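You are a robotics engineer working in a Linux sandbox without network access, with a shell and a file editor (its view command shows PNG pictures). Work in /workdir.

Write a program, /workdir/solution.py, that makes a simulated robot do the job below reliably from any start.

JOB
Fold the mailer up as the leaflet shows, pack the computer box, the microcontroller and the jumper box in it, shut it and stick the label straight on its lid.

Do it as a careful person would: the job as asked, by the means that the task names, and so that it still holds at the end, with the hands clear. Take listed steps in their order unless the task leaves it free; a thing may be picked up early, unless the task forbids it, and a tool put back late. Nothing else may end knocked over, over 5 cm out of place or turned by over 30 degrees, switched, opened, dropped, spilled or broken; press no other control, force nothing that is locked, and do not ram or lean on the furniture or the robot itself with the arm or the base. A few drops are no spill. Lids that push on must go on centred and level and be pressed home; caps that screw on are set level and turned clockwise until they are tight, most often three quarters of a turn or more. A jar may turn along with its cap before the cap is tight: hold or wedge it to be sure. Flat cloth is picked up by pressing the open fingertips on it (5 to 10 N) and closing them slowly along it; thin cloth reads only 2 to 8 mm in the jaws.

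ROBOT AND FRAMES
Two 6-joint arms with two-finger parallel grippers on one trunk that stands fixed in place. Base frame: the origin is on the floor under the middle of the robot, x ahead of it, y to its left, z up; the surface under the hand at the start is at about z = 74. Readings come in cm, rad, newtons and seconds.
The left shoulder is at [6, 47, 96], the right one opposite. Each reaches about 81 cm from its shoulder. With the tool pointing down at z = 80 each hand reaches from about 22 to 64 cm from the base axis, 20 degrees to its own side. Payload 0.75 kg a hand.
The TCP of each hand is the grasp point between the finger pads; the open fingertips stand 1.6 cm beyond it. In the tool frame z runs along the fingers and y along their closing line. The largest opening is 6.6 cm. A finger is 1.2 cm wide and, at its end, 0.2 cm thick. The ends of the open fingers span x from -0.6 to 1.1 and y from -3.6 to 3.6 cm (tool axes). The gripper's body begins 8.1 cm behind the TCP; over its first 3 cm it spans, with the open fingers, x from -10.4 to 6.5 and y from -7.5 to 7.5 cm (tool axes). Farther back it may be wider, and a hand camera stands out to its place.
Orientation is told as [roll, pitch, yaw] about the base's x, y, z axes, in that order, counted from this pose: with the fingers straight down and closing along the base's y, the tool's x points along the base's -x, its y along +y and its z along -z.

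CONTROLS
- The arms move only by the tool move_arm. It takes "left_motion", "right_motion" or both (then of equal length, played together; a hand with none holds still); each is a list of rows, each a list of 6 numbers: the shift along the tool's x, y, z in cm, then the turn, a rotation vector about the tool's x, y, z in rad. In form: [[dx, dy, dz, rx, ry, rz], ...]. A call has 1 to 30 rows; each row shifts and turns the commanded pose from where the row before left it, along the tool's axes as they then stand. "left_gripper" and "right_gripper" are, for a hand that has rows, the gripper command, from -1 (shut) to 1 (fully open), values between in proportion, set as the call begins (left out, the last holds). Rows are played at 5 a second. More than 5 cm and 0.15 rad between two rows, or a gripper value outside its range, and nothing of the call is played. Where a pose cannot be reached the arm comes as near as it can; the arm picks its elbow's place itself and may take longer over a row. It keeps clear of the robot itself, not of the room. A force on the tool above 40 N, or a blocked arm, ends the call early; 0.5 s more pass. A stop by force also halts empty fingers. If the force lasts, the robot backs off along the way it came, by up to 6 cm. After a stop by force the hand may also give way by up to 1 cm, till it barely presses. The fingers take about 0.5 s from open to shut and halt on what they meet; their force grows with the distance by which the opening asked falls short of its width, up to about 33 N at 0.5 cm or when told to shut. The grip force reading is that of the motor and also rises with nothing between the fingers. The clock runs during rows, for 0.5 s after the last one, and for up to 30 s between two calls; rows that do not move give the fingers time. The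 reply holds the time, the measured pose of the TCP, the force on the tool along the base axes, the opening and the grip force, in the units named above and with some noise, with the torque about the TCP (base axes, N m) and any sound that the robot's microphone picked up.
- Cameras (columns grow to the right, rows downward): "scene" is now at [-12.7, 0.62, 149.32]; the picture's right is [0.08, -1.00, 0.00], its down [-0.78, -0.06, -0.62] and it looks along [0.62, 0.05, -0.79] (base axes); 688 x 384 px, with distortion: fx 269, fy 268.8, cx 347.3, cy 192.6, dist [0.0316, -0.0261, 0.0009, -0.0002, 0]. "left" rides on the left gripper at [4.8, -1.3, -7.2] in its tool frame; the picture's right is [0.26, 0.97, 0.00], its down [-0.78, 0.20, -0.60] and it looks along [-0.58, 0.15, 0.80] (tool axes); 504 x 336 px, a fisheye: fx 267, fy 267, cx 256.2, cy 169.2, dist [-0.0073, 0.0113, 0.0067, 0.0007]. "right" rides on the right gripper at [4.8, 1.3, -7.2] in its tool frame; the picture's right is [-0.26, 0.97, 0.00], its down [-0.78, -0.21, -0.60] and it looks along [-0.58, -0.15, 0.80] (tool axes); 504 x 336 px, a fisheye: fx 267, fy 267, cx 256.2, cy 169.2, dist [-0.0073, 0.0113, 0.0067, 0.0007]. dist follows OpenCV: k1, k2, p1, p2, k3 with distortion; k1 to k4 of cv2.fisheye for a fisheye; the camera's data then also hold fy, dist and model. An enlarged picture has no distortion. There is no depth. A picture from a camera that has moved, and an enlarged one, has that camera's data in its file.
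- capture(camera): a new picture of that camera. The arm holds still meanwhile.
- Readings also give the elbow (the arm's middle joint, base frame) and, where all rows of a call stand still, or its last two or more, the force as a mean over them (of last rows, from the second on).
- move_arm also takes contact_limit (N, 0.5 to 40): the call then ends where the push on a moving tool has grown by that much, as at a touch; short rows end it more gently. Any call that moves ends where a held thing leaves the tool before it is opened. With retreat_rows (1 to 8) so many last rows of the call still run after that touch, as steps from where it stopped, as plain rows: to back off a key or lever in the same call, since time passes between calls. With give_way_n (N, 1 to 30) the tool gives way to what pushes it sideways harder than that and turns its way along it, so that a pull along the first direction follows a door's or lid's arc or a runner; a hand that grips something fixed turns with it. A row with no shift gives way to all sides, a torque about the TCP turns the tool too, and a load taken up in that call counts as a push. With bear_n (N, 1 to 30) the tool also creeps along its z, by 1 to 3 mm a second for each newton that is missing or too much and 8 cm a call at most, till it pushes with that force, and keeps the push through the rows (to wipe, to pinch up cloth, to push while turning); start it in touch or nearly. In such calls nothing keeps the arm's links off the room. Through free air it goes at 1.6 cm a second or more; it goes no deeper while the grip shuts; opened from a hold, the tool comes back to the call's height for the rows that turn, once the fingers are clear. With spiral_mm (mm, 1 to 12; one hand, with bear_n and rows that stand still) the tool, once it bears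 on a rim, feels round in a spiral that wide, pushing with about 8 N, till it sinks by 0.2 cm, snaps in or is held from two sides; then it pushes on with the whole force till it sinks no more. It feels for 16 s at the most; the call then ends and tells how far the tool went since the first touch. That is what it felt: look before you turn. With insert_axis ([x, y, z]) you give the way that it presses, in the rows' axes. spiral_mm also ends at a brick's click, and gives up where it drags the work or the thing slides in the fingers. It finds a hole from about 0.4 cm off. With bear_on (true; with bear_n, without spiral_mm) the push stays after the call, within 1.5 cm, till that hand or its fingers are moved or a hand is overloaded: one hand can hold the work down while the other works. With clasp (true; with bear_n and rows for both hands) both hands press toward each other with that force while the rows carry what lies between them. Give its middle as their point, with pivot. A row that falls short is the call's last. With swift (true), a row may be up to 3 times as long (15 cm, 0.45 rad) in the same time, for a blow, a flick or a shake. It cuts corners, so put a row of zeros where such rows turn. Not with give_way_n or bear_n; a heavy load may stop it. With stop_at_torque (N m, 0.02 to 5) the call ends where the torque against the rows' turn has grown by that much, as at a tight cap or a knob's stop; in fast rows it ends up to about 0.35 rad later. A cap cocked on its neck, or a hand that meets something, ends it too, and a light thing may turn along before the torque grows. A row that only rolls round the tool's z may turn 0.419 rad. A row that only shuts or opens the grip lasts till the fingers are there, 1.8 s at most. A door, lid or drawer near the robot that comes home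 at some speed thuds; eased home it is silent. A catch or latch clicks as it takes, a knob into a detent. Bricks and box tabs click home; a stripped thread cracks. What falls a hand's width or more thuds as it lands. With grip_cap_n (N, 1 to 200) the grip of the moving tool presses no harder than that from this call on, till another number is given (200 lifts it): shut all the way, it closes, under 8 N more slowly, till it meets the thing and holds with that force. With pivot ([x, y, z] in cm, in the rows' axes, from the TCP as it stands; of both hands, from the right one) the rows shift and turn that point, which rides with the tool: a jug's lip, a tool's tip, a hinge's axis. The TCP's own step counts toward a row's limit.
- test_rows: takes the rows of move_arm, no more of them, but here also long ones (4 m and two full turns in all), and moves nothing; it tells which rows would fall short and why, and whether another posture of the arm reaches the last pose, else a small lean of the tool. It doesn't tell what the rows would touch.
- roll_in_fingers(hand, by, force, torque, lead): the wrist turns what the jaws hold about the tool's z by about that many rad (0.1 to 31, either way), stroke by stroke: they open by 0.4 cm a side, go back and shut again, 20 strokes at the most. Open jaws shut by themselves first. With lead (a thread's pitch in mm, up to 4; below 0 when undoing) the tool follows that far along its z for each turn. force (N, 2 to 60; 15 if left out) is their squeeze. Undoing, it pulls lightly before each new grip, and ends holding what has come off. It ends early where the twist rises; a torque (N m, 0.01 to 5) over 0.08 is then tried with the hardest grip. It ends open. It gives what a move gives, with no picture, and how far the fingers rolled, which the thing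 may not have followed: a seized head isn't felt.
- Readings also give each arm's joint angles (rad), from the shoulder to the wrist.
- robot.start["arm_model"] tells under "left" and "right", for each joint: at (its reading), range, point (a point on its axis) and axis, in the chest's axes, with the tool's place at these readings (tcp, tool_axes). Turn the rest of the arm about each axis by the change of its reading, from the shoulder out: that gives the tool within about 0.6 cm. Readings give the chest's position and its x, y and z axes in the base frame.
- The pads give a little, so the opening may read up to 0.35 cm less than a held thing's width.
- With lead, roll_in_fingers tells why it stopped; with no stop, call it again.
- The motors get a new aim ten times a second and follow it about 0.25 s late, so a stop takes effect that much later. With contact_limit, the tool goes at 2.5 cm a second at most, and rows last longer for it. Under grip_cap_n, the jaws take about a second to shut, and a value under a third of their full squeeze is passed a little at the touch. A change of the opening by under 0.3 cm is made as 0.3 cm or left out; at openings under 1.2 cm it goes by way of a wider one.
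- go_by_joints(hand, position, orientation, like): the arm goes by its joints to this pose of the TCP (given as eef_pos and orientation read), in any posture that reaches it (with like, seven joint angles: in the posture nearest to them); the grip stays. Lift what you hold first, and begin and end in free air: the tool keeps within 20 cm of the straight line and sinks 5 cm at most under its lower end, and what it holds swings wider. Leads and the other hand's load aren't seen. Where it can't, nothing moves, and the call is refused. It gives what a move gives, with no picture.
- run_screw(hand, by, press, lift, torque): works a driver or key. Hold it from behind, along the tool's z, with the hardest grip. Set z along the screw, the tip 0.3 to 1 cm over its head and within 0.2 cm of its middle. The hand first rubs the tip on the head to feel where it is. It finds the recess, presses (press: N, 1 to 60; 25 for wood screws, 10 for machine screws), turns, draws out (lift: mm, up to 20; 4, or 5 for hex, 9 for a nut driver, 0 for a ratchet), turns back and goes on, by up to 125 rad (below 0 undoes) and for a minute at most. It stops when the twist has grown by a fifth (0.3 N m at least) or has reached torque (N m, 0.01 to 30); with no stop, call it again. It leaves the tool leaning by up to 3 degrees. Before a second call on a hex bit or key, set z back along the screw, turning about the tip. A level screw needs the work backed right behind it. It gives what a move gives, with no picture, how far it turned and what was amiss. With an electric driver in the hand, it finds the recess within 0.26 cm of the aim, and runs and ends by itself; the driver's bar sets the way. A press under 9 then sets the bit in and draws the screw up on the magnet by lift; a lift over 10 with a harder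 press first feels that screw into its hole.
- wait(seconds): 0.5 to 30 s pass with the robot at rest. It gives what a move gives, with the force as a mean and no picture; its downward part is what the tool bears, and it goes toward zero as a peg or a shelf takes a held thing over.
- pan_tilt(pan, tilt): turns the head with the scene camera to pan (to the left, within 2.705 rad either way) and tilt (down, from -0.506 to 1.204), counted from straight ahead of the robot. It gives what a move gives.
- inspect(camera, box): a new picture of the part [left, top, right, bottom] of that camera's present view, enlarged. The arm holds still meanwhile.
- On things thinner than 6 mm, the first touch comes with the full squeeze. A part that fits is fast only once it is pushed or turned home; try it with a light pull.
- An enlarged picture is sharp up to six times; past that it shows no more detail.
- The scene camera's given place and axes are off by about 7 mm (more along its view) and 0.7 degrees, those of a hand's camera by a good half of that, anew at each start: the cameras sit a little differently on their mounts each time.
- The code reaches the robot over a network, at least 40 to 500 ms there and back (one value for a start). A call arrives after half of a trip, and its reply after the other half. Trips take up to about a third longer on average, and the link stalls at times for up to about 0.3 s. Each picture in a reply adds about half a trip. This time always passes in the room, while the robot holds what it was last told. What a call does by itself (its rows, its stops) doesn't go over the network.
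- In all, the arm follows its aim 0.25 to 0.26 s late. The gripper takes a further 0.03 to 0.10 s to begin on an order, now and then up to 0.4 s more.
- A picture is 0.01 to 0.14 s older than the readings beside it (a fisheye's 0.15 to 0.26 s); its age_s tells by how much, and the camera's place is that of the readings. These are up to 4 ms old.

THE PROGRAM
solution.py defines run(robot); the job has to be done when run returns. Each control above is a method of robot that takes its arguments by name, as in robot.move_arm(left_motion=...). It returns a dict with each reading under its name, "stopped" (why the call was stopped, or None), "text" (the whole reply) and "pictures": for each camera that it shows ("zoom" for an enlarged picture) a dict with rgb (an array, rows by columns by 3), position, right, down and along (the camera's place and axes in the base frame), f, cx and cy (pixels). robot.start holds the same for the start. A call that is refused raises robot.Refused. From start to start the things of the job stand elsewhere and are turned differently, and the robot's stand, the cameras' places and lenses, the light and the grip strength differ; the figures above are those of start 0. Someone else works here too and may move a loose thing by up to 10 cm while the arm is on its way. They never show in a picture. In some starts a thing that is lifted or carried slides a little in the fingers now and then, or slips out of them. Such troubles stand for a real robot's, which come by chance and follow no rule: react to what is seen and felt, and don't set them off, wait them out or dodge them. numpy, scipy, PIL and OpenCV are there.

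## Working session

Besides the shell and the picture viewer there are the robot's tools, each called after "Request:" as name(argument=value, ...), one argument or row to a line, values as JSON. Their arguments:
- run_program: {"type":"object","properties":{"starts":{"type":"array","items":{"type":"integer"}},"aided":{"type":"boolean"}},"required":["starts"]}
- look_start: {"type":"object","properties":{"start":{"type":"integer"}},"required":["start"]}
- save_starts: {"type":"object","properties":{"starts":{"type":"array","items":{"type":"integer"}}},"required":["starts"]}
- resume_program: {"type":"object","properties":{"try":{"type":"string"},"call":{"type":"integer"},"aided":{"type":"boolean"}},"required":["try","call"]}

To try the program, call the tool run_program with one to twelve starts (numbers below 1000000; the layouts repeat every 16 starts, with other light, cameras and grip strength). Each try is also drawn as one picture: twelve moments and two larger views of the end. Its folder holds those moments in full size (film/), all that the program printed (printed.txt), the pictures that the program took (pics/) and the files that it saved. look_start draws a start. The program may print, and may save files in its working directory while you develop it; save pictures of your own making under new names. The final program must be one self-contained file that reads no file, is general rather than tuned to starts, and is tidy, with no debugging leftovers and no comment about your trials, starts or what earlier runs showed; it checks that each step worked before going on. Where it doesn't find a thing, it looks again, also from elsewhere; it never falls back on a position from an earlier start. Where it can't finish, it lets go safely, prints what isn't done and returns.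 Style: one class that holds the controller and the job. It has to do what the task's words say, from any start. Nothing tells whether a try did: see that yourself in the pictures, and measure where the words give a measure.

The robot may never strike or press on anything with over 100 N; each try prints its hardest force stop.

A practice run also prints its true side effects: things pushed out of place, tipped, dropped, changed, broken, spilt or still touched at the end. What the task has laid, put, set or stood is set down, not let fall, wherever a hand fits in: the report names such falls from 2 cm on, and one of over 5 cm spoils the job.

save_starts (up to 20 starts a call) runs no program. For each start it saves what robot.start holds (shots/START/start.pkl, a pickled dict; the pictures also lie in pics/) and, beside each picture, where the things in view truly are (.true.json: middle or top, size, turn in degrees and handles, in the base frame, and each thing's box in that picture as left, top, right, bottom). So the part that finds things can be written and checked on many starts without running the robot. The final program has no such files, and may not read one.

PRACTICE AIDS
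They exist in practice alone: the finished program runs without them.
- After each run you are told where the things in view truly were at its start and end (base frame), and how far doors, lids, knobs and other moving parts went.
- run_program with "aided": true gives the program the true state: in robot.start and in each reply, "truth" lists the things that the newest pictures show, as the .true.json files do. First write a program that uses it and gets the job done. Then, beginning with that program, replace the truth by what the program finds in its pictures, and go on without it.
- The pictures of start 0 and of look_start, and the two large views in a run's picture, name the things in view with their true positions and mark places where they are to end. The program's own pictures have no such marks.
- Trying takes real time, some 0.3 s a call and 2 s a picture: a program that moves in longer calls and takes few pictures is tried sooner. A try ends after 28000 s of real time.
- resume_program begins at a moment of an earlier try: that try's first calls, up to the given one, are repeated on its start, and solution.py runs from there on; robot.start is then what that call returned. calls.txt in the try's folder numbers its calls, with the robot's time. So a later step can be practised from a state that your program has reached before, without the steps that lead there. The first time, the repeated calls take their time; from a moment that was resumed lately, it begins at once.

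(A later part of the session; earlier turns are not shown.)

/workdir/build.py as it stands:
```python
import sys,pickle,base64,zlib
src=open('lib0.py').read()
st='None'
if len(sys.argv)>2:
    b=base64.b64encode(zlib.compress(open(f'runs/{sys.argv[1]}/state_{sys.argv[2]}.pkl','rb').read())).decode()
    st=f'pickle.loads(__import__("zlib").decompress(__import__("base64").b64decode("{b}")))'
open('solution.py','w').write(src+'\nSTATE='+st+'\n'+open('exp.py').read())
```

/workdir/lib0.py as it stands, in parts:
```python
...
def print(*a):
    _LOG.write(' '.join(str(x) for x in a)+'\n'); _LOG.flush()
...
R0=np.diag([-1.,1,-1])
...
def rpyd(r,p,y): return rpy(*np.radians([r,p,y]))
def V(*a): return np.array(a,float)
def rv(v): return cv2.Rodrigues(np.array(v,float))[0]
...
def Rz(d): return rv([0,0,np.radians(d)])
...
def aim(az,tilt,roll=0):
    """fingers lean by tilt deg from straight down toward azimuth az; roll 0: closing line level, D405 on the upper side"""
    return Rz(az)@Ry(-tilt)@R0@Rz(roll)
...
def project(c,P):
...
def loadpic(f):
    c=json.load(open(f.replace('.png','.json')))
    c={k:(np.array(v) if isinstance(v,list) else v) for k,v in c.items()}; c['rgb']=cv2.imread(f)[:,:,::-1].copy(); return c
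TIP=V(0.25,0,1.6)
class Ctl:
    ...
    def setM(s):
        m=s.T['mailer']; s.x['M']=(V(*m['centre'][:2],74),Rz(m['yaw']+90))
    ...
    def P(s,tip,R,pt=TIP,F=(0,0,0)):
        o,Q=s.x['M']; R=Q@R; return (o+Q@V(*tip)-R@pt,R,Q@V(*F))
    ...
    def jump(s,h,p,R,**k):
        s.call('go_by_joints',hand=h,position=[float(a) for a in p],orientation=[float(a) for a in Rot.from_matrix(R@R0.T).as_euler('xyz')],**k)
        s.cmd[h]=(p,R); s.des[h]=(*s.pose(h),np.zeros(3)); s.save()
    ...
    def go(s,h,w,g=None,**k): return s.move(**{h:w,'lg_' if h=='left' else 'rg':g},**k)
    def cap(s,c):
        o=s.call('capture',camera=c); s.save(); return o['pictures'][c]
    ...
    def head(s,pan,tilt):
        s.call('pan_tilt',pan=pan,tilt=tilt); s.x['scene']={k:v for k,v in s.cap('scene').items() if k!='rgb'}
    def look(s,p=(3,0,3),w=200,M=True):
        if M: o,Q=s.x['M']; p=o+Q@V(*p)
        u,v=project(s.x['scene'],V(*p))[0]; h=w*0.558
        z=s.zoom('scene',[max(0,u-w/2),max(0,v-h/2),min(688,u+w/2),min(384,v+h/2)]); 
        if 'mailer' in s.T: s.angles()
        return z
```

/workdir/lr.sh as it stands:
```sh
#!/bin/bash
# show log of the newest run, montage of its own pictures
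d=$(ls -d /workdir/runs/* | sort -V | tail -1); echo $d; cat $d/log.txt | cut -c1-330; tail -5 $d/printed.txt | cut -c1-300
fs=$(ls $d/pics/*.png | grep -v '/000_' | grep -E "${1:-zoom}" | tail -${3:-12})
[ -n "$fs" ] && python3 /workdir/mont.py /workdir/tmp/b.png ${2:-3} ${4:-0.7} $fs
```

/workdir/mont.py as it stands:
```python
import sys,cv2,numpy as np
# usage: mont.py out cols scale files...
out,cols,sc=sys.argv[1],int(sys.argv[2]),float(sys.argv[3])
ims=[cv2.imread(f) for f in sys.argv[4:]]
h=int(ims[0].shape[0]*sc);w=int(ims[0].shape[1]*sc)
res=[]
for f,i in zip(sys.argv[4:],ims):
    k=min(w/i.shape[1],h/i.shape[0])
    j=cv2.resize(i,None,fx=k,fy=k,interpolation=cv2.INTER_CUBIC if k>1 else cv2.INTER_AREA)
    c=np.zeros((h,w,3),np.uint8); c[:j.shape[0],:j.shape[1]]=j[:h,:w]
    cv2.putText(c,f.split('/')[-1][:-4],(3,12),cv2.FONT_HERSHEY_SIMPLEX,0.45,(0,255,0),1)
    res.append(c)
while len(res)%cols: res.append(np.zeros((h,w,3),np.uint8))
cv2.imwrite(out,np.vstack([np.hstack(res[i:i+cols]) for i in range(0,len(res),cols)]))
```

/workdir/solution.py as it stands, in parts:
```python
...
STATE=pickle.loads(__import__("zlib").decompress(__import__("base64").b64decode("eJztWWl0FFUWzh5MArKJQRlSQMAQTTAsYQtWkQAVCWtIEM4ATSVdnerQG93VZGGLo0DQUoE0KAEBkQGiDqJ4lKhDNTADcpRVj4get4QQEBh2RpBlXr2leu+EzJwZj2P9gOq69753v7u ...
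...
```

View /workdir/tmp/a.png

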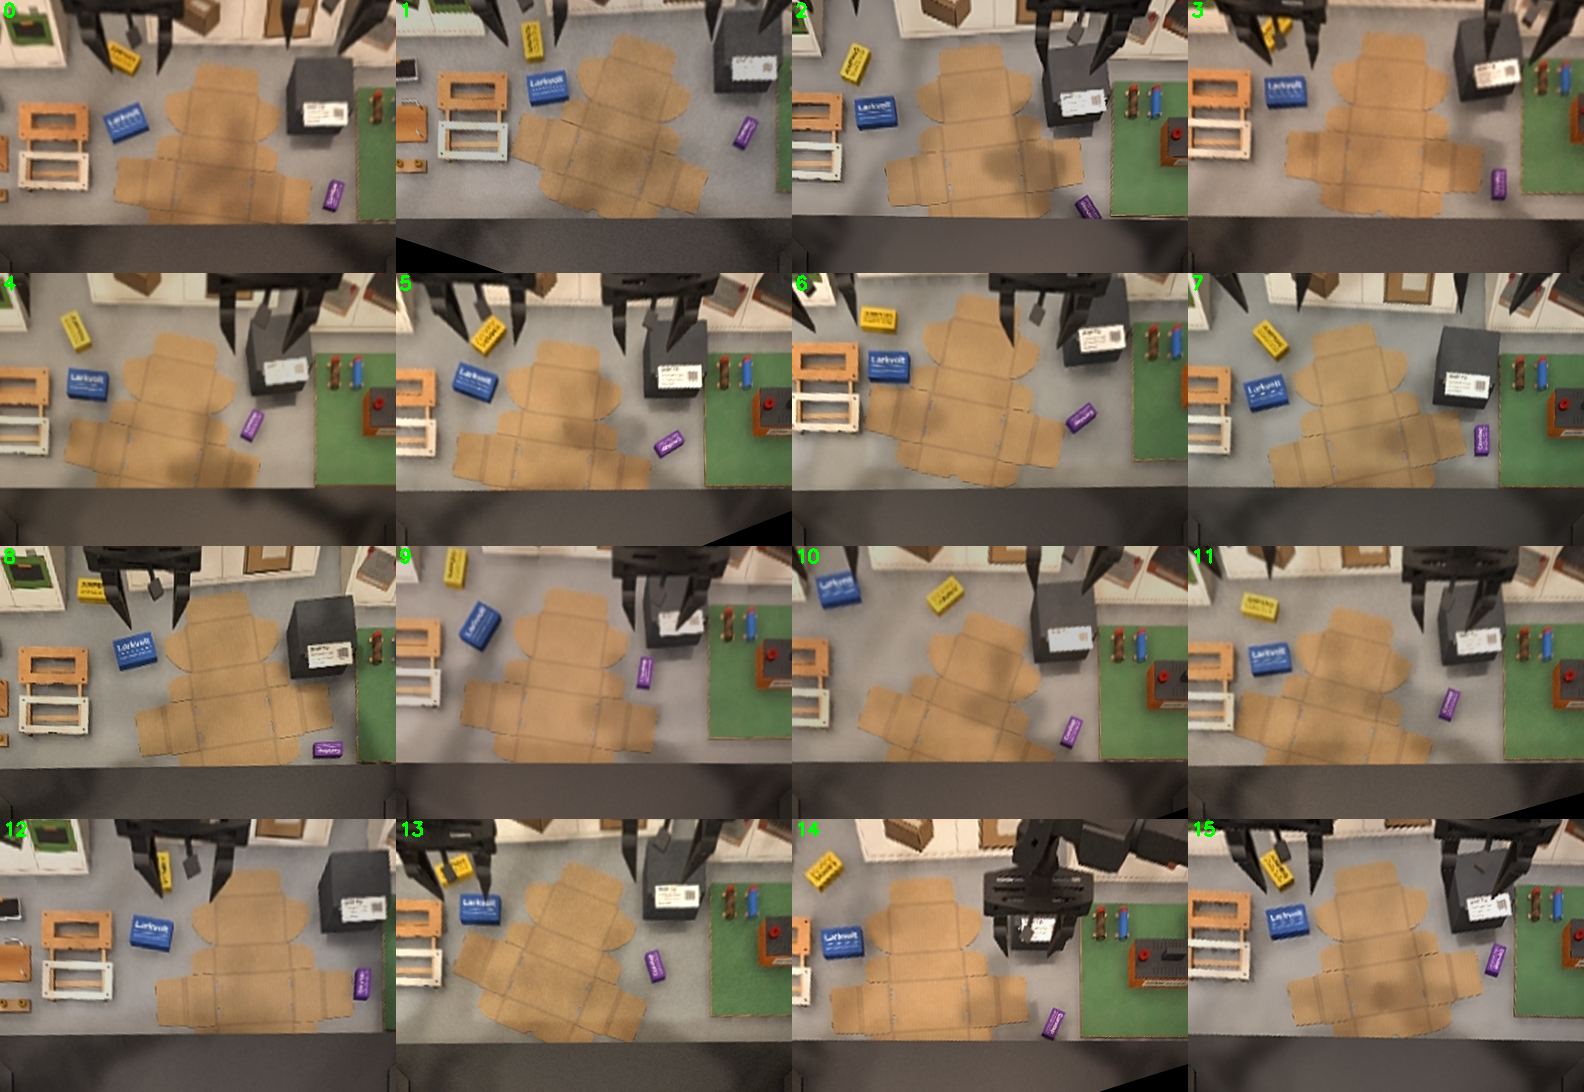

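```bash
cd /workdir && cat > exp.py <<'E'
def run(robot):
    c=Ctl(robot,STATE); c.setM()
    print(c.T['mailer'])
    o,Q=c.x['M']
    c.jump('left',V(30,30,100),rpyd(0,0,0)); c.jump('right',V(30,-30,100),rpyd(0,0,0))
    c.head(0,0.9); c.look((6,0,0),230)
    def shot(h,tip,R):
        try:
            p=V(*tip)+V(o[0],o[1],74)-R@TIP
            c.go(h,(p,R),speed=20,rspeed=0.7,hold=2); c.cap(h); print('shot',c.n,h,c.last[h+'_joint angles'],c.last[h+'_eef_pos'],c.last[h+'_orientation'])
        except RuntimeError as e: print(e)
    for h,s in (('left',1),('right',-1)):
        for tip,az,tilt,roll in [((0,10,16),0,0,0),((0,10,8),0,0,0),((0,10,10),-60,30,0),((0,16,8),-90,45,0),((0,16,8),-90,45,-90),((0,16,8),-90,20,-90),((0,16,8),-90,20,0),((0,16,10),-90,20,90),((0,8,14),-90,0,90),((0,8,14),-90,0,180),((0,8,14),-90,0,90),((0,8,14),0,0,0),((12,10,12),-45,30,0),((0,10,16),0,0,0)]:
            shot(h,(tip[0],s*tip[1],tip[2]),aim(s*az,tilt,s*roll))
        if h=='left':
            c.go(h,(V(30,30,100),R0))
    # the deck
    c.go('right',(V(34,-10,92),aim(0,0,0)))
    c.go('right',(V(34,-10,92),aim(90,0,0)))
    c.go('right',(V(36,-10,88),aim(180,15,0))); c.cap('right')
    c.go('right',(V(36,-10,80),aim(180,15,0))); c.cap('right')
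E
python3 build.py
```

```text
(no output)
```

Request:
run_program(
  starts=[3,1,12],
  aided=true,
)

```text
start 3: the program ran to its end; ended at 84 s after 64 calls; force stops 0; side effects: none; picture: runs/019_start3/film.png
truly, at the start (base frame, cm): mailer middle [34.5, -0.3, 74.1], turned -94.0 degrees; computer box middle [49.2, 21.6, 74.8], turned -86.0 degrees; mailer inside top [34.9, -0.3, 74.3], turned -94.0 degrees; microcontroller middle [29.3, -25.9, 74.8], turned 1.0 degrees; jumper box middle [62.8, 24.2, 74.8], turned -38.0 degrees; label middle [47.9, -23.3, 81.6], turned -80.0 degrees; mailer left wall top middle [35.7, 15.2, 74.1], turned to 0.0 degrees (shut 90.0, open 0.0); mailer left outer wall middle [35.4, 11.7, 74.1], turned to -0.0 degrees (shut 90.0, open 0.0); mailer left inner wall middle [35.9, 18.6, 74.1], turned to 0.0 degrees (shut 90.0, open 0.0); mailer left back ear middle [44.0, 10.0, 74.1], turned to 0.0 degrees (shut 90.0, open 0.0); mailer left front ear middle [26.7, 11.4, 74.1], turned to -0.0 degrees (shut 90.0, open 0.0); mailer right inner wall middle [33.1, -19.1, 74.1], turned to 0.0 degrees (shut 90.0, open 0.0); mailer right wall top middle [33.4, -15.7, 74.1], turned to 0.0 degrees (shut 90.0, open 0.0); mailer right outer wall middle [33.6, -12.2, 74.1], turned to -0.0 degrees (shut 90.0, open 0.0); mailer left lid wing middle [52.7, 8.4, 74.1], turned to 0.0 degrees (shut 90.0, open 0.0); mailer back wall middle [43.3, -0.9, 74.1], turned to -0.0 degrees (shut 90.0, open 0.0)
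truly, at the end (base frame, cm): mailer middle [34.5, -0.3, 74.1], turned -94.0 degrees; computer box middle [49.2, 21.6, 74.8], turned -86.0 degrees; mailer inside top [34.9, -0.3, 74.3], turned -94.0 degrees; microcontroller middle [29.3, -25.9, 74.8], turned 1.0 degrees; jumper box middle [62.8, 24.2, 74.8], turned -38.0 degrees; label middle [47.9, -23.3, 81.6], turned -80.0 degrees; mailer right outer wall middle [33.6, -12.2, 74.1], turned to -0.0 degrees (shut 90.0, open 0.0); mailer right wall top middle [33.4, -15.7, 74.1], turned to 0.0 degrees (shut 90.0, open 0.0); mailer right back ear middle [42.3, -11.9, 74.1], turned to 0.0 degrees (shut 90.0, open 0.0); mailer right inner wall middle [33.1, -19.1, 74.1], turned to 0.0 degrees (shut 90.0, open 0.0); mailer right front ear middle [25.0, -10.6, 74.1], turned to -0.0 degrees (shut 90.0, open 0.0); mailer back wall middle [43.3, -0.9, 74.1], turned to -0.0 degrees (shut 90.0, open 0.0); mailer front wall middle [25.8, 0.4, 74.1], turned to 0.0 degrees (shut 90.0, open 0.0); mailer right lid wing middle [51.2, -11.6, 74.1], turned to 0.0 degrees (shut 90.0, open 0.0); mailer lid middle [51.9, -1.6, 74.1], turned to -0.0 degrees (shut 90.0, open 0.0); label feeder middle [53.9, -22.2, 77.7], turned -80.0 degrees
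truly, parts that move: mailer left wall top turns from 90 (shut) to 0 (open) degrees: 0 at the start, 0 to 0 on the way, 0 at the end; mailer left outer wall turns from 90 (shut) to 0 (open) degrees: -0 at the start, -0 to -0 on the way, -0 at the end; mailer left inner wall turns from 90 (shut) to 0 (open) degrees: 0 at the start, 0 to 0 on the way, 0 at the end; mailer left back ear turns from 90 (shut) to 0 (open) degrees: 0 at the start, 0 to 0 on the way, 0 at the end; mailer left front ear turns from 90 (shut) to 0 (open) degrees: -0 at the start, -0 to -0 on the way, -0 at the end; mailer right inner wall turns from 90 (shut) to 0 (open) degrees: 0 at the start, 0 to 0 on the way, 0 at the end; mailer right wall top turns from 90 (shut) to 0 (open) degrees: 0 at the start, 0 to 0 on the way, 0 at the end; mailer right outer wall turns from 90 (shut) to 0 (open) degrees: -0 at the start, -0 to -0 on the way, -0 at the end

start 1: the program ran to its end; ended at 93 s after 64 calls; force stops 0; side effects: none; picture: runs/019_start1/film.png
truly, at the start (base frame, cm): mailer middle [34.2, -3.4, 74.1], turned -108.0 degrees; computer box middle [50.5, 10.4, 74.8], turned -82.0 degrees; mailer inside top [34.6, -3.5, 74.3], turned -108.0 degrees; microcontroller middle [40.4, -33.8, 74.8], turned -27.0 degrees; jumper box middle [60.7, 13.7, 74.8], turned 8.0 degrees; label middle [48.8, -32.9, 81.6], turned -89.0 degrees; mailer right back ear middle [39.2, -16.5, 74.1], turned to -0.0 degrees (shut 90.0, open 0.0); mailer left outer wall middle [37.9, 8.0, 74.1], turned to 0.0 degrees (shut 90.0, open 0.0); mailer right wall top middle [29.6, -18.2, 74.2], turned to 0.0 degrees (shut 90.0, open 0.0); mailer right inner wall middle [28.5,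 -21.4, 74.2], turned to 0.0 degrees (shut 90.0, open 0.0); mailer left front ear middle [29.3, 9.7, 74.1], turned to -0.0 degrees (shut 90.0, open 0.0); mailer left wall top middle [38.9, 11.4, 74.1], turned to 0.0 degrees (shut 90.0, open 0.0); mailer right outer wall middle [30.6, -14.8, 74.2], turned to 0.0 degrees (shut 90.0, open 0.0); mailer left inner wall middle [40.0, 14.6, 74.1], turned to 0.0 degrees (shut 90.0, open 0.0); mailer right lid wing middle [47.9, -18.2, 74.1], turned to 0.0 degrees (shut 90.0, open 0.0); mailer left back ear middle [45.8, 4.5, 74.2], turned to 0.0 degrees (shut 90.0, open 0.0)
truly, at the end (base frame, cm): mailer middle [34.2, -3.4, 74.1], turned -108.0 degrees; computer box middle [50.5, 10.4, 74.8], turned -82.0 degrees; mailer inside top [34.6, -3.5, 74.3], turned -108.0 degrees; microcontroller middle [40.4, -33.8, 74.8], turned -27.0 degrees; jumper box middle [60.7, 13.7, 74.8], turned 8.0 degrees; label middle [48.8, -32.9, 81.6], turned -89.0 degrees; mailer right back ear middle [39.2, -16.5, 74.1], turned to -0.0 degrees (shut 90.0, open 0.0); mailer right outer wall middle [30.6, -14.8, 74.2], turned to 0.0 degrees (shut 90.0, open 0.0); mailer back wall middle [42.6, -6.1, 74.1], turned to -0.0 degrees (shut 90.0, open 0.0); mailer right wall top middle [29.6, -18.2, 74.2], turned to 0.0 degrees (shut 90.0, open 0.0); mailer right inner wall middle [28.5, -21.4, 74.2], turned to 0.0 degrees (shut 90.0, open 0.0); mailer right front ear middle [22.7, -11.2, 74.2], turned to -0.0 degrees (shut 90.0, open 0.0); mailer front wall middle [25.9, -0.7, 74.1], turned to 0.0 degrees (shut 90.0, open 0.0); mailer right lid wing middle [47.9, -18.2, 74.1], turned to 0.0 degrees (shut 90.0, open 0.0); mailer lid middle [50.9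, -8.7, 74.1], turned to 0.0 degrees (shut 90.0, open 0.0); mailer left back ear middle [45.8, 4.5, 74.2], turned to 0.0 degrees (shut 90.0, open 0.0)
truly, parts that move: mailer right back ear turns from 90 (shut) to 0 (open) degrees: -0 at the start, -0 to -0 on the way, -0 at the end; mailer left outer wall turns from 90 (shut) to 0 (open) degrees: 0 at the start, 0 to 0 on the way, 0 at the end; mailer right wall top turns from 90 (shut) to 0 (open) degrees: 0 at the start, 0 to 0 on the way, 0 at the end; mailer right inner wall turns from 90 (shut) to 0 (open) degrees: 0 at the start, 0 to 0 on the way, 0 at the end; mailer left front ear turns from 90 (shut) to 0 (open) degrees: -0 at the start, -0 to -0 on the way, -0 at the end; mailer left wall top turns from 90 (shut) to 0 (open) degrees: 0 at the start, 0 to 0 on the way, 0 at the end; mailer right outer wall turns from 90 (shut) to 0 (open) degrees: 0 at the start, 0 to 0 on the way, 0 at the end; mailer left inner wall turns from 90 (shut) to 0 (open) degrees: 0 at the start, 0 to 0 on the way, 0 at the end

start 12: the program ran to its end; ended at 85 s after 62 calls; force stops 0; side effects: none; picture: runs/019_start12/film.png
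truly, at the start (base frame, cm): mailer middle [30.0, -12.3, 74.1], turned -88.0 degrees; computer box middle [44.0, 10.6, 74.8], turned -100.0 degrees; mailer inside top [30.4, -12.3, 74.3], turned -88.0 degrees; microcontroller middle [32.5, -36.2, 74.8], turned -4.0 degrees; jumper box middle [57.4, 8.3, 74.8], turned -175.0 degrees; label middle [43.5, -33.3, 81.6], turned -87.0 degrees; label feeder middle [49.6, -32.9, 77.7], turned -87.0 degrees; scorched cell middle [47.0, -45.1, 75.9], turned -90.0 degrees; red thumb nut middle [37.5, -52.8, 79.3], turned -90.0 degrees; cell middle [47.0, -50.1, 75.9], turned -90.0 degrees; mailer left wall top middle [29.3, 3.2, 74.1], turned to 0.0 degrees (shut 90.0, open 0.0); mailer left outer wall middle [29.5, -0.3, 74.1], turned to -0.0 degrees (shut 90.0, open 0.0); mailer left inner wall middle [29.2, 6.6, 74.1], turned to 0.0 degrees (shut 90.0, open 0.0); mailer right inner wall middle [30.8, -31.2, 74.1], turned to 0.0 degrees (shut 90.0, open 0.0); mailer right back ear middle [39.1, -22.9, 74.1], turned to 0.0 degrees (shut 90.0, open 0.0); mailer right lid wing middle [47.9, -21.6, 74.1], turned to 0.0 degrees (shut 90.0, open 0.0)
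truly, at the end (base frame, cm): mailer middle [30.0, -12.3, 74.1], turned -88.0 degrees; computer box middle [44.0, 10.6, 74.8], turned -100.0 degrees; mailer inside top [30.4, -12.3, 74.3], turned -88.0 degrees; microcontroller middle [32.5, -36.2, 74.8], turned -4.0 degrees; jumper box middle [57.4, 8.3, 74.8], turned -175.0 degrees; label middle [43.5, -33.3, 81.6], turned -87.0 degrees; mailer back wall middle [38.8, -11.9, 74.1], turned to -0.0 degrees (shut 90.0, open 0.0); mailer left back ear middle [38.2, -0.9, 74.1], turned to 0.0 degrees (shut 90.0, open 0.0); mailer lid middle [47.4, -11.6, 74.1], turned to -0.0 degrees (shut 90.0, open 0.0); mailer left outer wall middle [29.5, -0.3, 74.1], turned to -0.0 degrees (shut 90.0, open 0.0); mailer right back ear middle [39.1, -22.9, 74.1], turned to 0.0 degrees (shut 90.0, open 0.0); mailer left lid wing middle [47.0, -1.5, 74.1], turned to 0.0 degrees (shut 90.0, open 0.0); mailer left wall top middle [29.3, 3.2, 74.1], turned to 0.0 degrees (shut 90.0, open 0.0); mailer front wall middle [21.2, -12.7, 74.1], turned to 0.0 degrees (shut 90.0, open 0.0); mailer right outer wall middle [30.5, -24.3, 74.1], turned to -0.0 degrees (shut 90.0, open 0.0); mailer right lid wing middle [47.9, -21.6, 74.1], turned to 0.0 degrees (shut 90.0, open 0.0)
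truly, parts that move: mailer left wall top turns from 90 (shut) to 0 (open) degrees: 0 at the start, 0 to 0 on the way, 0 at the end; mailer left outer wall turns from 90 (shut) to 0 (open) degrees: -0 at the start, -0 to -0 on the way, -0 at the end; mailer left inner wall turns from 90 (shut) to 0 (open) degrees: 0 at the start, 0 to 0 on the way, 0 at the end; mailer right inner wall turns from 90 (shut) to 0 (open) degrees: 0 at the start, 0 to 0 on the way, 0 at the end; mailer right back ear turns from 90 (shut) to 0 (open) degrees: 0 at the start, 0 to 0 on the way, 0 at the end; mailer right lid wing turns from 90 (shut) to 0 (open) degrees: 0 at the start, 0 to 0 on the way, 0 at the end; mailer right wall top turns from 90 (shut) to 0 (open) degrees: 0 at the start, 0 to 0 on the way, 0 at the end; mailer right outer wall turns from 90 (shut) to 0 (open) degrees: -0 at the start, -0 to -0 on the way, -0 at the end
```

```bash
cd /workdir; ls -d runs/* | tail -3; ./lr.sh 'left|right' 6 30 0.5 | cut -c1-200
```

```text
runs/019_start1
runs/019_start12
runs/019_start3
/workdir/runs/019_start12
{'name': 'mailer', 'centre': [30.0, -12.3, 74.1], 'size': [17.6, 11.3, 0.3], 'yaw': -88.0, 'tilt': 0, 'foot_top_z': [74.0, 74.3], 'n': 0}
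   [5] mailer [30.0, -12.3, 74.1] -88.0 0 {}
shot 7 left [1.115, 0.775, 0.0, 0.857, 0.002, 1.511, 1.112] [30.2, -2.55, 91.46] [0.0, 0.001, -0.002]
shot 9 left [1.117, 0.833, 0.0, 1.019, 0.0, 1.29, 1.114] [30.11, -2.42, 83.43] [0.001, 0.0, -0.002]
shot 11 left [1.133, 0.49, 0.0, 1.681, -0.103, 0.447, 0.169] [29.74, -1.7, 85.52] [0.0, -0.529, -1.044]
shot 13 left [0.869, 0.435, 0.0, 2.019, 1.497, 0.478, -2.03] [29.88, 4.56, 83.43] [-0.002, -0.785, -1.572]
shot 15 left [0.859, 0.445, 0.0, 2.019, 1.503, 0.487, -0.475] [30.14, 4.85, 83.0] [-0.784, 0.005, -0.003]
shot 17 left [0.977, 0.478, 0.0, 1.721, 0.312, 0.674, 0.754] [30.26, 4.23, 83.45] [-0.349, 0.0, -0.002]
shot 19 left [0.984, 0.482, 0.0, 1.716, 0.3, 0.679, -0.792] [30.06, 4.11, 83.42] [-0.002, -0.342, -1.566]
shot 21 left [0.988, 0.433, 0.0, 1.721, 0.291, 0.712, -2.353] [29.73, 4.2, 85.5] [0.351, 0.002, 3.138]
shot 23 left [1.143, 0.843, 0.0, 0.796, -0.005, 1.501, -2.002] [29.4, -4.24, 89.44] [-0.002, 0.004, 3.138]
unreachable left [29.88 -4.08 89.6 ] [ 0.28  8.   14.  ] q=[ 1.13  0.85  0.78 -0.    1.51 -3.03] e=0.43
shot 25 left [1.143, 0.843, 0.0, 0.796, -0.005, 1.501, -2.002] [29.4, -4.25, 89.45] [0.0, 0.004, 3.138]
shot 27 left [1.129, 0.866, 0.0, 0.75, -0.002, 1.524, 1.126] [30.24, -4.29, 89.55] [-0.002, -0.004, -0.004]
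shot 29 left [0.974, 0.651, 0.0, 1.309, -0.154, 0.67, 0.286] [41.58, -2.0, 87.63] [-0.002, -0.527, -0.782]
shot 31 left [1.115, 0.766, 0.0, 0.871, 0.0, 1.503, 1.115] [30.23, -2.45, 91.5] [-0.002, -0.002, 0.002]
shot 34 right [0.792, 0.072, 0.0, 1.981, 0.0, 1.089, 0.792] [30.34, -22.32, 91.62] [0.0, 0.0, -0.002]
shot 36 right [0.792, 0.222, 0.0, 2.089, 0.0, 0.829, 0.794] [30.29, -22.37, 83.74] [0.0, 0.0, -0.002]
shot 38 right [0.688, -0.014, 0.0, 2.475, 0.78, 0.25, -1.079] [29.91, -22.83, 85.48] [-0.004, -0.527, 1.047]
shot 40 right [0.145, 0.176, 0.0, 2.517, 1.267, 0.826, -2.512] [29.71, -29.39, 83.33] [0.009, -0.787, 1.569]
shot 42 right [0.138, 0.194, 0.0, 2.505, 1.265, 0.829, -0.949] [30.13, -29.45, 83.1] [0.789, 0.004, 0.005]
shot 44 right [0.438, 0.059, 0.0, 2.407, 0.574, 0.602, -0.031] [30.01, -28.98, 83.41] [0.348, -0.004, 0.002]
shot 46 right [0.447, 0.054, 0.0, 2.4, 0.567, 0.607, -1.585] [30.0, -28.7, 83.64] [-0.002, -0.347, 1.574]
unreachable right [ 29.75 -28.85  85.5 ] [ -0.56 -15.99  10.  ] q=[ 0.45 -0.01  2.39  0.52  0.67 -3.03] e=1.18
shot 48 right [0.843, 0.133, 0.0, 1.974, -0.005, 1.037, -2.299] [29.74, -20.44, 89.63] [0.003, 0.002, -3.14]
unreachable right [ 29.82 -20.48  89.6 ] [-0.28 -8.   14.  ] q=[ 0.84  0.13  1.98 -0.    1.03 -3.03] e=1.08
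shot 50 right [0.843, 0.133, 0.0, 1.972, -0.005, 1.037, -2.299] [29.75, -20.42, 89.65] [0.003, 0.002, -3.14]
shot 52 right [0.833, 0.148, 0.0, 1.957, -0.002, 1.045, 0.831] [30.22, -20.4, 89.52] [-0.007, 0.005, 0.002]
shot 54 right [0.541, 0.168, 0.0, 2.124, 0.342, 0.356, -0.532] [41.75, -22.78, 87.43] [-0.003, -0.525, 0.782]
shot 56 right [0.799, 0.072, 0.0, 1.979, 0.0, 1.093, 0.799] [30.2, -22.14, 91.68] [0.0, 0.0, -0.002]
```

```bash
cd /workdir; for s in 3 1 12; do ls -l --time-style=full-iso runs/019_start$s/pics/*.png | awk '{print $7,$9}' | sed -n '1p;6p;$p'; ls -l --time-style=full-iso runs/019_start$s/state_{1,50}.pkl | awk '{print $7,$9}'; done; python3 mont.py tmp/b.png 6 0.5 $(ls runs/019_start3/pics/*.png | grep -v 000_ | grep -E 'left|right'); tail -4 runs/019_start3/log.txt
```

```text
00:00:00.000000000 runs/019_start3/pics/000_left.png
00:00:00.000000000 runs/019_start3/pics/007_left.png
00:00:00.000000000 runs/019_start3/pics/077_right.png
16:15:43.850462144 runs/019_start3/state_1.pkl
16:17:33.303082081 runs/019_start3/state_50.pkl
00:00:00.000000000 runs/019_start1/pics/000_left.png
00:00:00.000000000 runs/019_start1/pics/007_left.png
00:00:00.000000000 runs/019_start1/pics/077_right.png
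16:15:45.012153495 runs/019_start1/state_1.pkl
16:17:46.578319186 runs/019_start1/state_50.pkl
00:00:00.000000000 runs/019_start12/pics/000_left.png
00:00:00.000000000 runs/019_start12/pics/007_left.png
00:00:00.000000000 runs/019_start12/pics/074_right.png
16:15:44.258842896 runs/019_start12/state_1.pkl
16:17:35.871232967 runs/019_start12/state_50.pkl
shot 52 right [0.944, 0.492, 0.0, 1.412, -0.007, 1.236, -2.197] [34.1, -8.34, 89.87] [0.002, 0.005, -3.14]
shot 54 right [0.932, 0.511, 0.0, 1.396, 0.002, 1.241, 0.93] [34.66, -8.4, 89.35] [-0.003, 0.003, 0.0]
shot 56 right [0.723, 0.45, 0.0, 1.667, 0.061, 0.506, -0.106] [46.09, -10.9, 87.5] [0.0, -0.52, 0.78]
shot 58 right [0.909, 0.438, 0.0, 1.436, 0.003, 1.267, 0.908] [34.62, -10.05, 91.73] [0.002, 0.002, 0.0]
```

View /workdir/tmp/b.png

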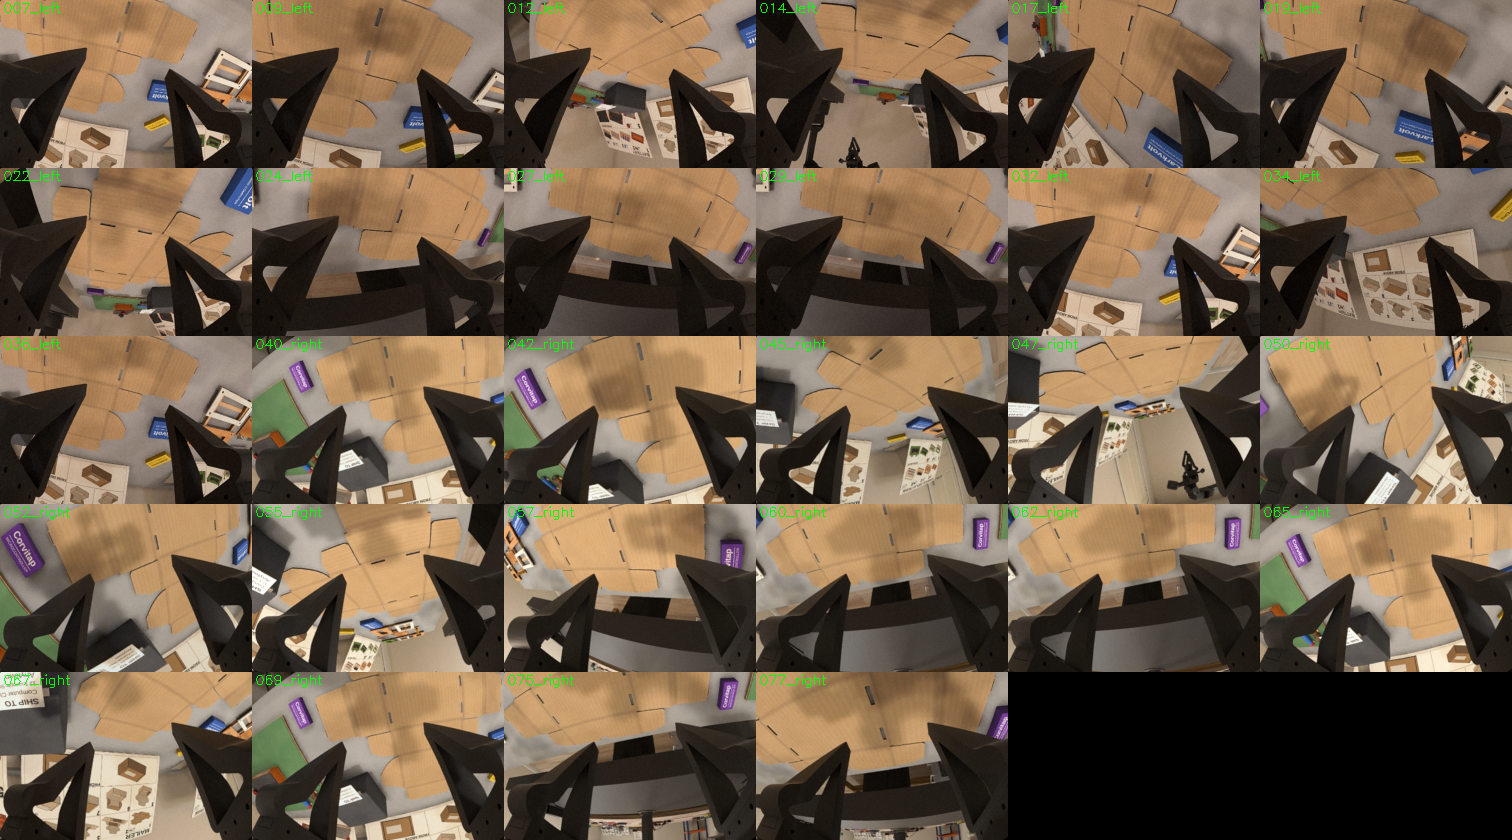

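```bash
cd /workdir; python3 mont.py tmp/b.png 2 1.5 runs/019_start3/pics/077_right.png runs/019_start3/pics/057_right.png runs/019_start3/pics/007_left.png runs/019_start3/pics/069_right.png; cat runs/019_start3/pics/077_right.json; echo; ls runs/019_start3/pics | head -20; cat runs/019_start3/pics/007_left.true.json | head -c 600
```

```text
{"position": [42.43, -11.37, 85.62], "right": [-0.2484, -0.9661, 0.0697], "down": [-0.5954, 0.209, 0.7758], "along": [-0.7641, 0.1513, -0.6271], "f": 267.0, "cx": 256.2, "cy": 169.2, "fy": 267.0, "dist": [-0.0073, 0.0113, 0.0067, 0.0007], "model": "fisheye", "age_s": 0.185}
000_left.json
000_left.png
000_right.json
000_right.png
000_scene.json
000_scene.png
004_scene.json
004_scene.png
005_zoom.json
005_zoom.png
007_left.json
007_left.png
009_left.json
009_left.png
012_left.json
012_left.png
014_left.json
014_left.png
017_left.json
017_left.pngcat: runs/019_start3/pics/007_left.true.json: No such file or directory
```

View /workdir/tmp/b.png

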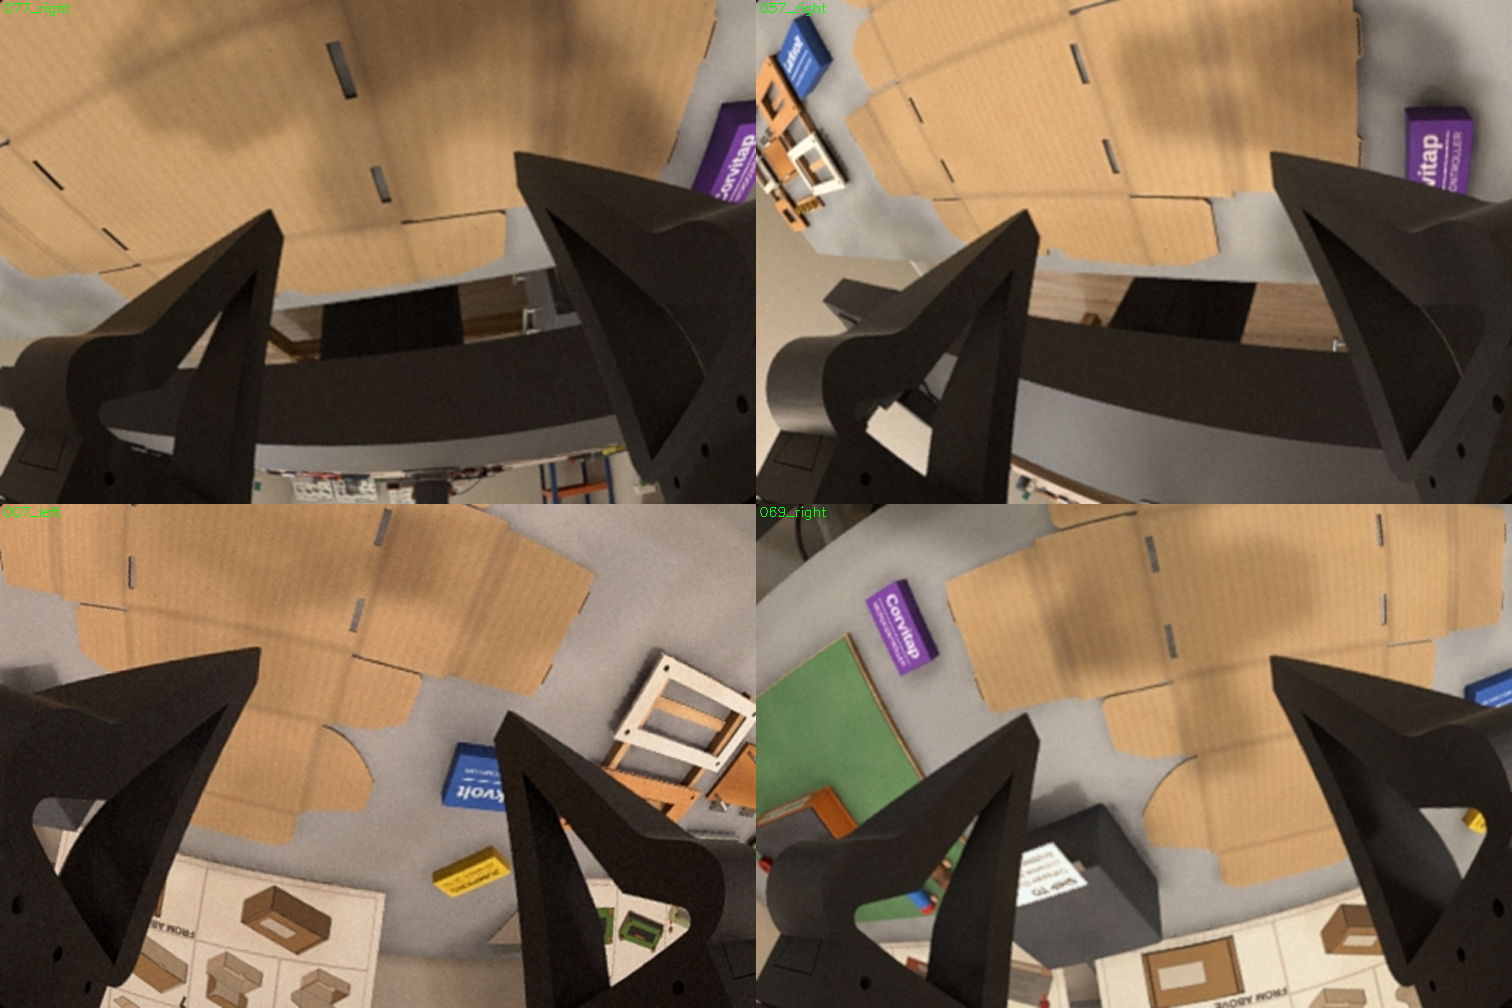

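```bash
cd /workdir; cat > vis0.py <<'E'
from lib0 import *
from scipy.ndimage import map_coordinates
from scipy.optimize import least_squares
HALF=[(-11.97,1.6),(-11.97,8.5),(-11.6,8.5),(-11.6,11.5),(-10.3,13.65),(-5.85,13.65),(-5.6,13.7),(-5.6,15.8),(-5.35,15.8),(-5.35,21.95),(-3.9,21.95),(-3.9,22.2),(-2.1,22.2),(-2.1,21.95),(2.1,21.95),(2.1,22.2),(3.9,22.2),(3.9,21.95),(5.35,21.95),(5.35,15.8),(5.6,15.8),(5.6,13.7),(5.85,13.65),(10.3,13.65),(11.6,11.5),(11.6,8.5),(11.97,8.5),(12.2,7.64),(13,10),(15,12),(17.5,12.9),(20,12.9),(22.8,7.64),(23,7.2),(27.5,7.2),(28.6,6),(28.6,0)]
def outline(): 
    h=np.array(HALF); return np.r_[h,h[::-1]*[1,-1]]
def rect(c,o,Q,z=0.3,x0=-15,x1=32,y0=-25,y1=25,s=20):
    X,Y=np.meshgrid(np.arange(x1,x0,-1/s),np.arange(y1,y0,-1/s),indexing='ij')
    U=project(c,o+np.c_[X.ravel(),Y.ravel(),np.full(X.size,z)]@Q.T).reshape(*X.shape,2).astype(np.float32)
    return cv2.remap(c['rgb'],U[...,0],U[...,1],cv2.INTER_CUBIC),(lambda P:np.c_[(y1-P[:,1])*s,(x1-P[:,0])*s])
def brown(rgb):
    a=cv2.GaussianBlur(rgb.astype(np.float32),(0,0),0.8); return (a[...,0]-a[...,2])/(a.sum(2)+30)
def samples(step=0.6):
    O=outline(); P=[];N=[]
    for a,b in zip(O[:-1],O[1:]):
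        L=np.linalg.norm(b-a)
        if L<1: continue
        n=max(1,int((L-0.6)/step)); t=(b-a)/L
        for u in (np.arange(n)+0.5)/n: P.append(a+t*(0.3+u*(L-0.6))); N.append((-t[1],t[0]))
    return np.c_[P,np.full(len(P),0.3)],np.c_[N,np.zeros(len(N))]
def moved(c,x):
    c=dict(c); R=rv(x[3:]); c['position']=c['position']+x[:3]
    for k in('right','down','along'): c[k]=R@c[k]
    return c
def fitcam(c,o,Q,ranges=(40,20,10,5,3,3),prior=(3,0.15),dbg=None):
    f=brown(c['rgb']); lum=c['rgb'].astype(np.float32).sum(2); P,N=samples(); P=o+P@Q.T; N=N@Q.T; x=np.zeros(6); h,w=f.shape
    for r in ranges:
        k=moved(c,x); Pv=P.copy(); vis=((k['position']-P)*N).sum(1)>0; Pv[vis,2]-=0.3
        U=project(k,Pv); T=project(k,Pv+0.1*np.cross(N,[0,0,1]))-U; T/=np.linalg.norm(T,axis=1)[:,None]; n=np.c_[-T[:,1],T[:,0]]
        n*=np.sign(((project(k,Pv+0.1*N)-U)*n).sum(1))[:,None]
        d=np.arange(-r-3,r+3.1,0.5); S=U[:,None]+n[:,None]*d[None,:,None]
        g=map_coordinates(f,[S[...,1],S[...,0]],order=1,mode='nearest'); L=map_coordinates(lum,[S[...,1],S[...,0]],order=1,mode='nearest')
        e=(g[:,:-8]+g[:,2:-6]-g[:,6:-2]-g[:,8:])/2*(np.minimum(L[:,8:],L[:,:-8])>130); j=e.argmax(1); E=e.max(1)
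        ok=(E>0.04)&(U[:,0]>4)&(U[:,0]<w-4)&(U[:,1]>4)&(U[:,1]<h-4)&(j>0)&(j<e.shape[1]-1)
        M=U+n*d[j+4][:,None]
        res=lambda x:np.r_[((project(moved(c,x),Pv[ok])-M[ok])*n[ok]).sum(1),x[:3]/prior[0],x[3:]/prior[1]]
        s=least_squares(res,x,loss='cauchy',f_scale=max(0.7,r/5),x_scale=[1,1,1,.03,.03,.03]); x=s.x
    r=res(x)[:-6]
    if dbg:
        im=c['rgb'][:,:,::-1].copy()
        for u in project(moved(c,x),Pv): cv2.circle(im,tuple(int(a) for a in u),1,(0,0,255),-1)
        cv2.imwrite(dbg,im)
    return x,(abs(r)<1.5).sum(),len(r),np.median(abs(r))
E
cat > an4.py <<'E'
from vis0 import *
import glob
o=V(34.5,-0.3,74);Q=Rz(-4.4)
ims=[]
for f in ('005_zoom','007_left','069_right','024_left'):
    c=loadpic(f'runs/019_start3/pics/{f}.png'); x,a,b,m=fitcam(c,o,Q); print(f,x[:3],np.degrees(x[3:]),a,b,m)
    im,px=rect(moved(c,x),o,Q,y0=-25 if f!='007_left' else -25,s=16); im=im[:,:,::-1].copy()
    cv2.polylines(im,[(px(outline())*16).astype(np.int32)],True,(0,0,255),1,cv2.LINE_AA,4); ims.append(im)
cv2.imwrite('tmp/a.png',np.vstack([np.hstack(ims[:2]),np.hstack(ims[2:])]))
E
python3 an4.py
```

```text
005_zoom [ 0.22 -0.35 -0.4 ] [-0.44  0.11  0.22] 179 206 0.5051680564903693
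007_left [-0.91 -1.02  0.15] [ 0.04 -3.64 -2.71] 97 107 0.4781704965982919
069_right [ 0.22 -0.42  1.59] [ 2.76  5.36 -1.97] 106 119 0.46743600750730024
024_left [-0.56 -0.99  0.63] [ 0.62 -3.88 -3.28] 82 88 0.4414683596170312
```

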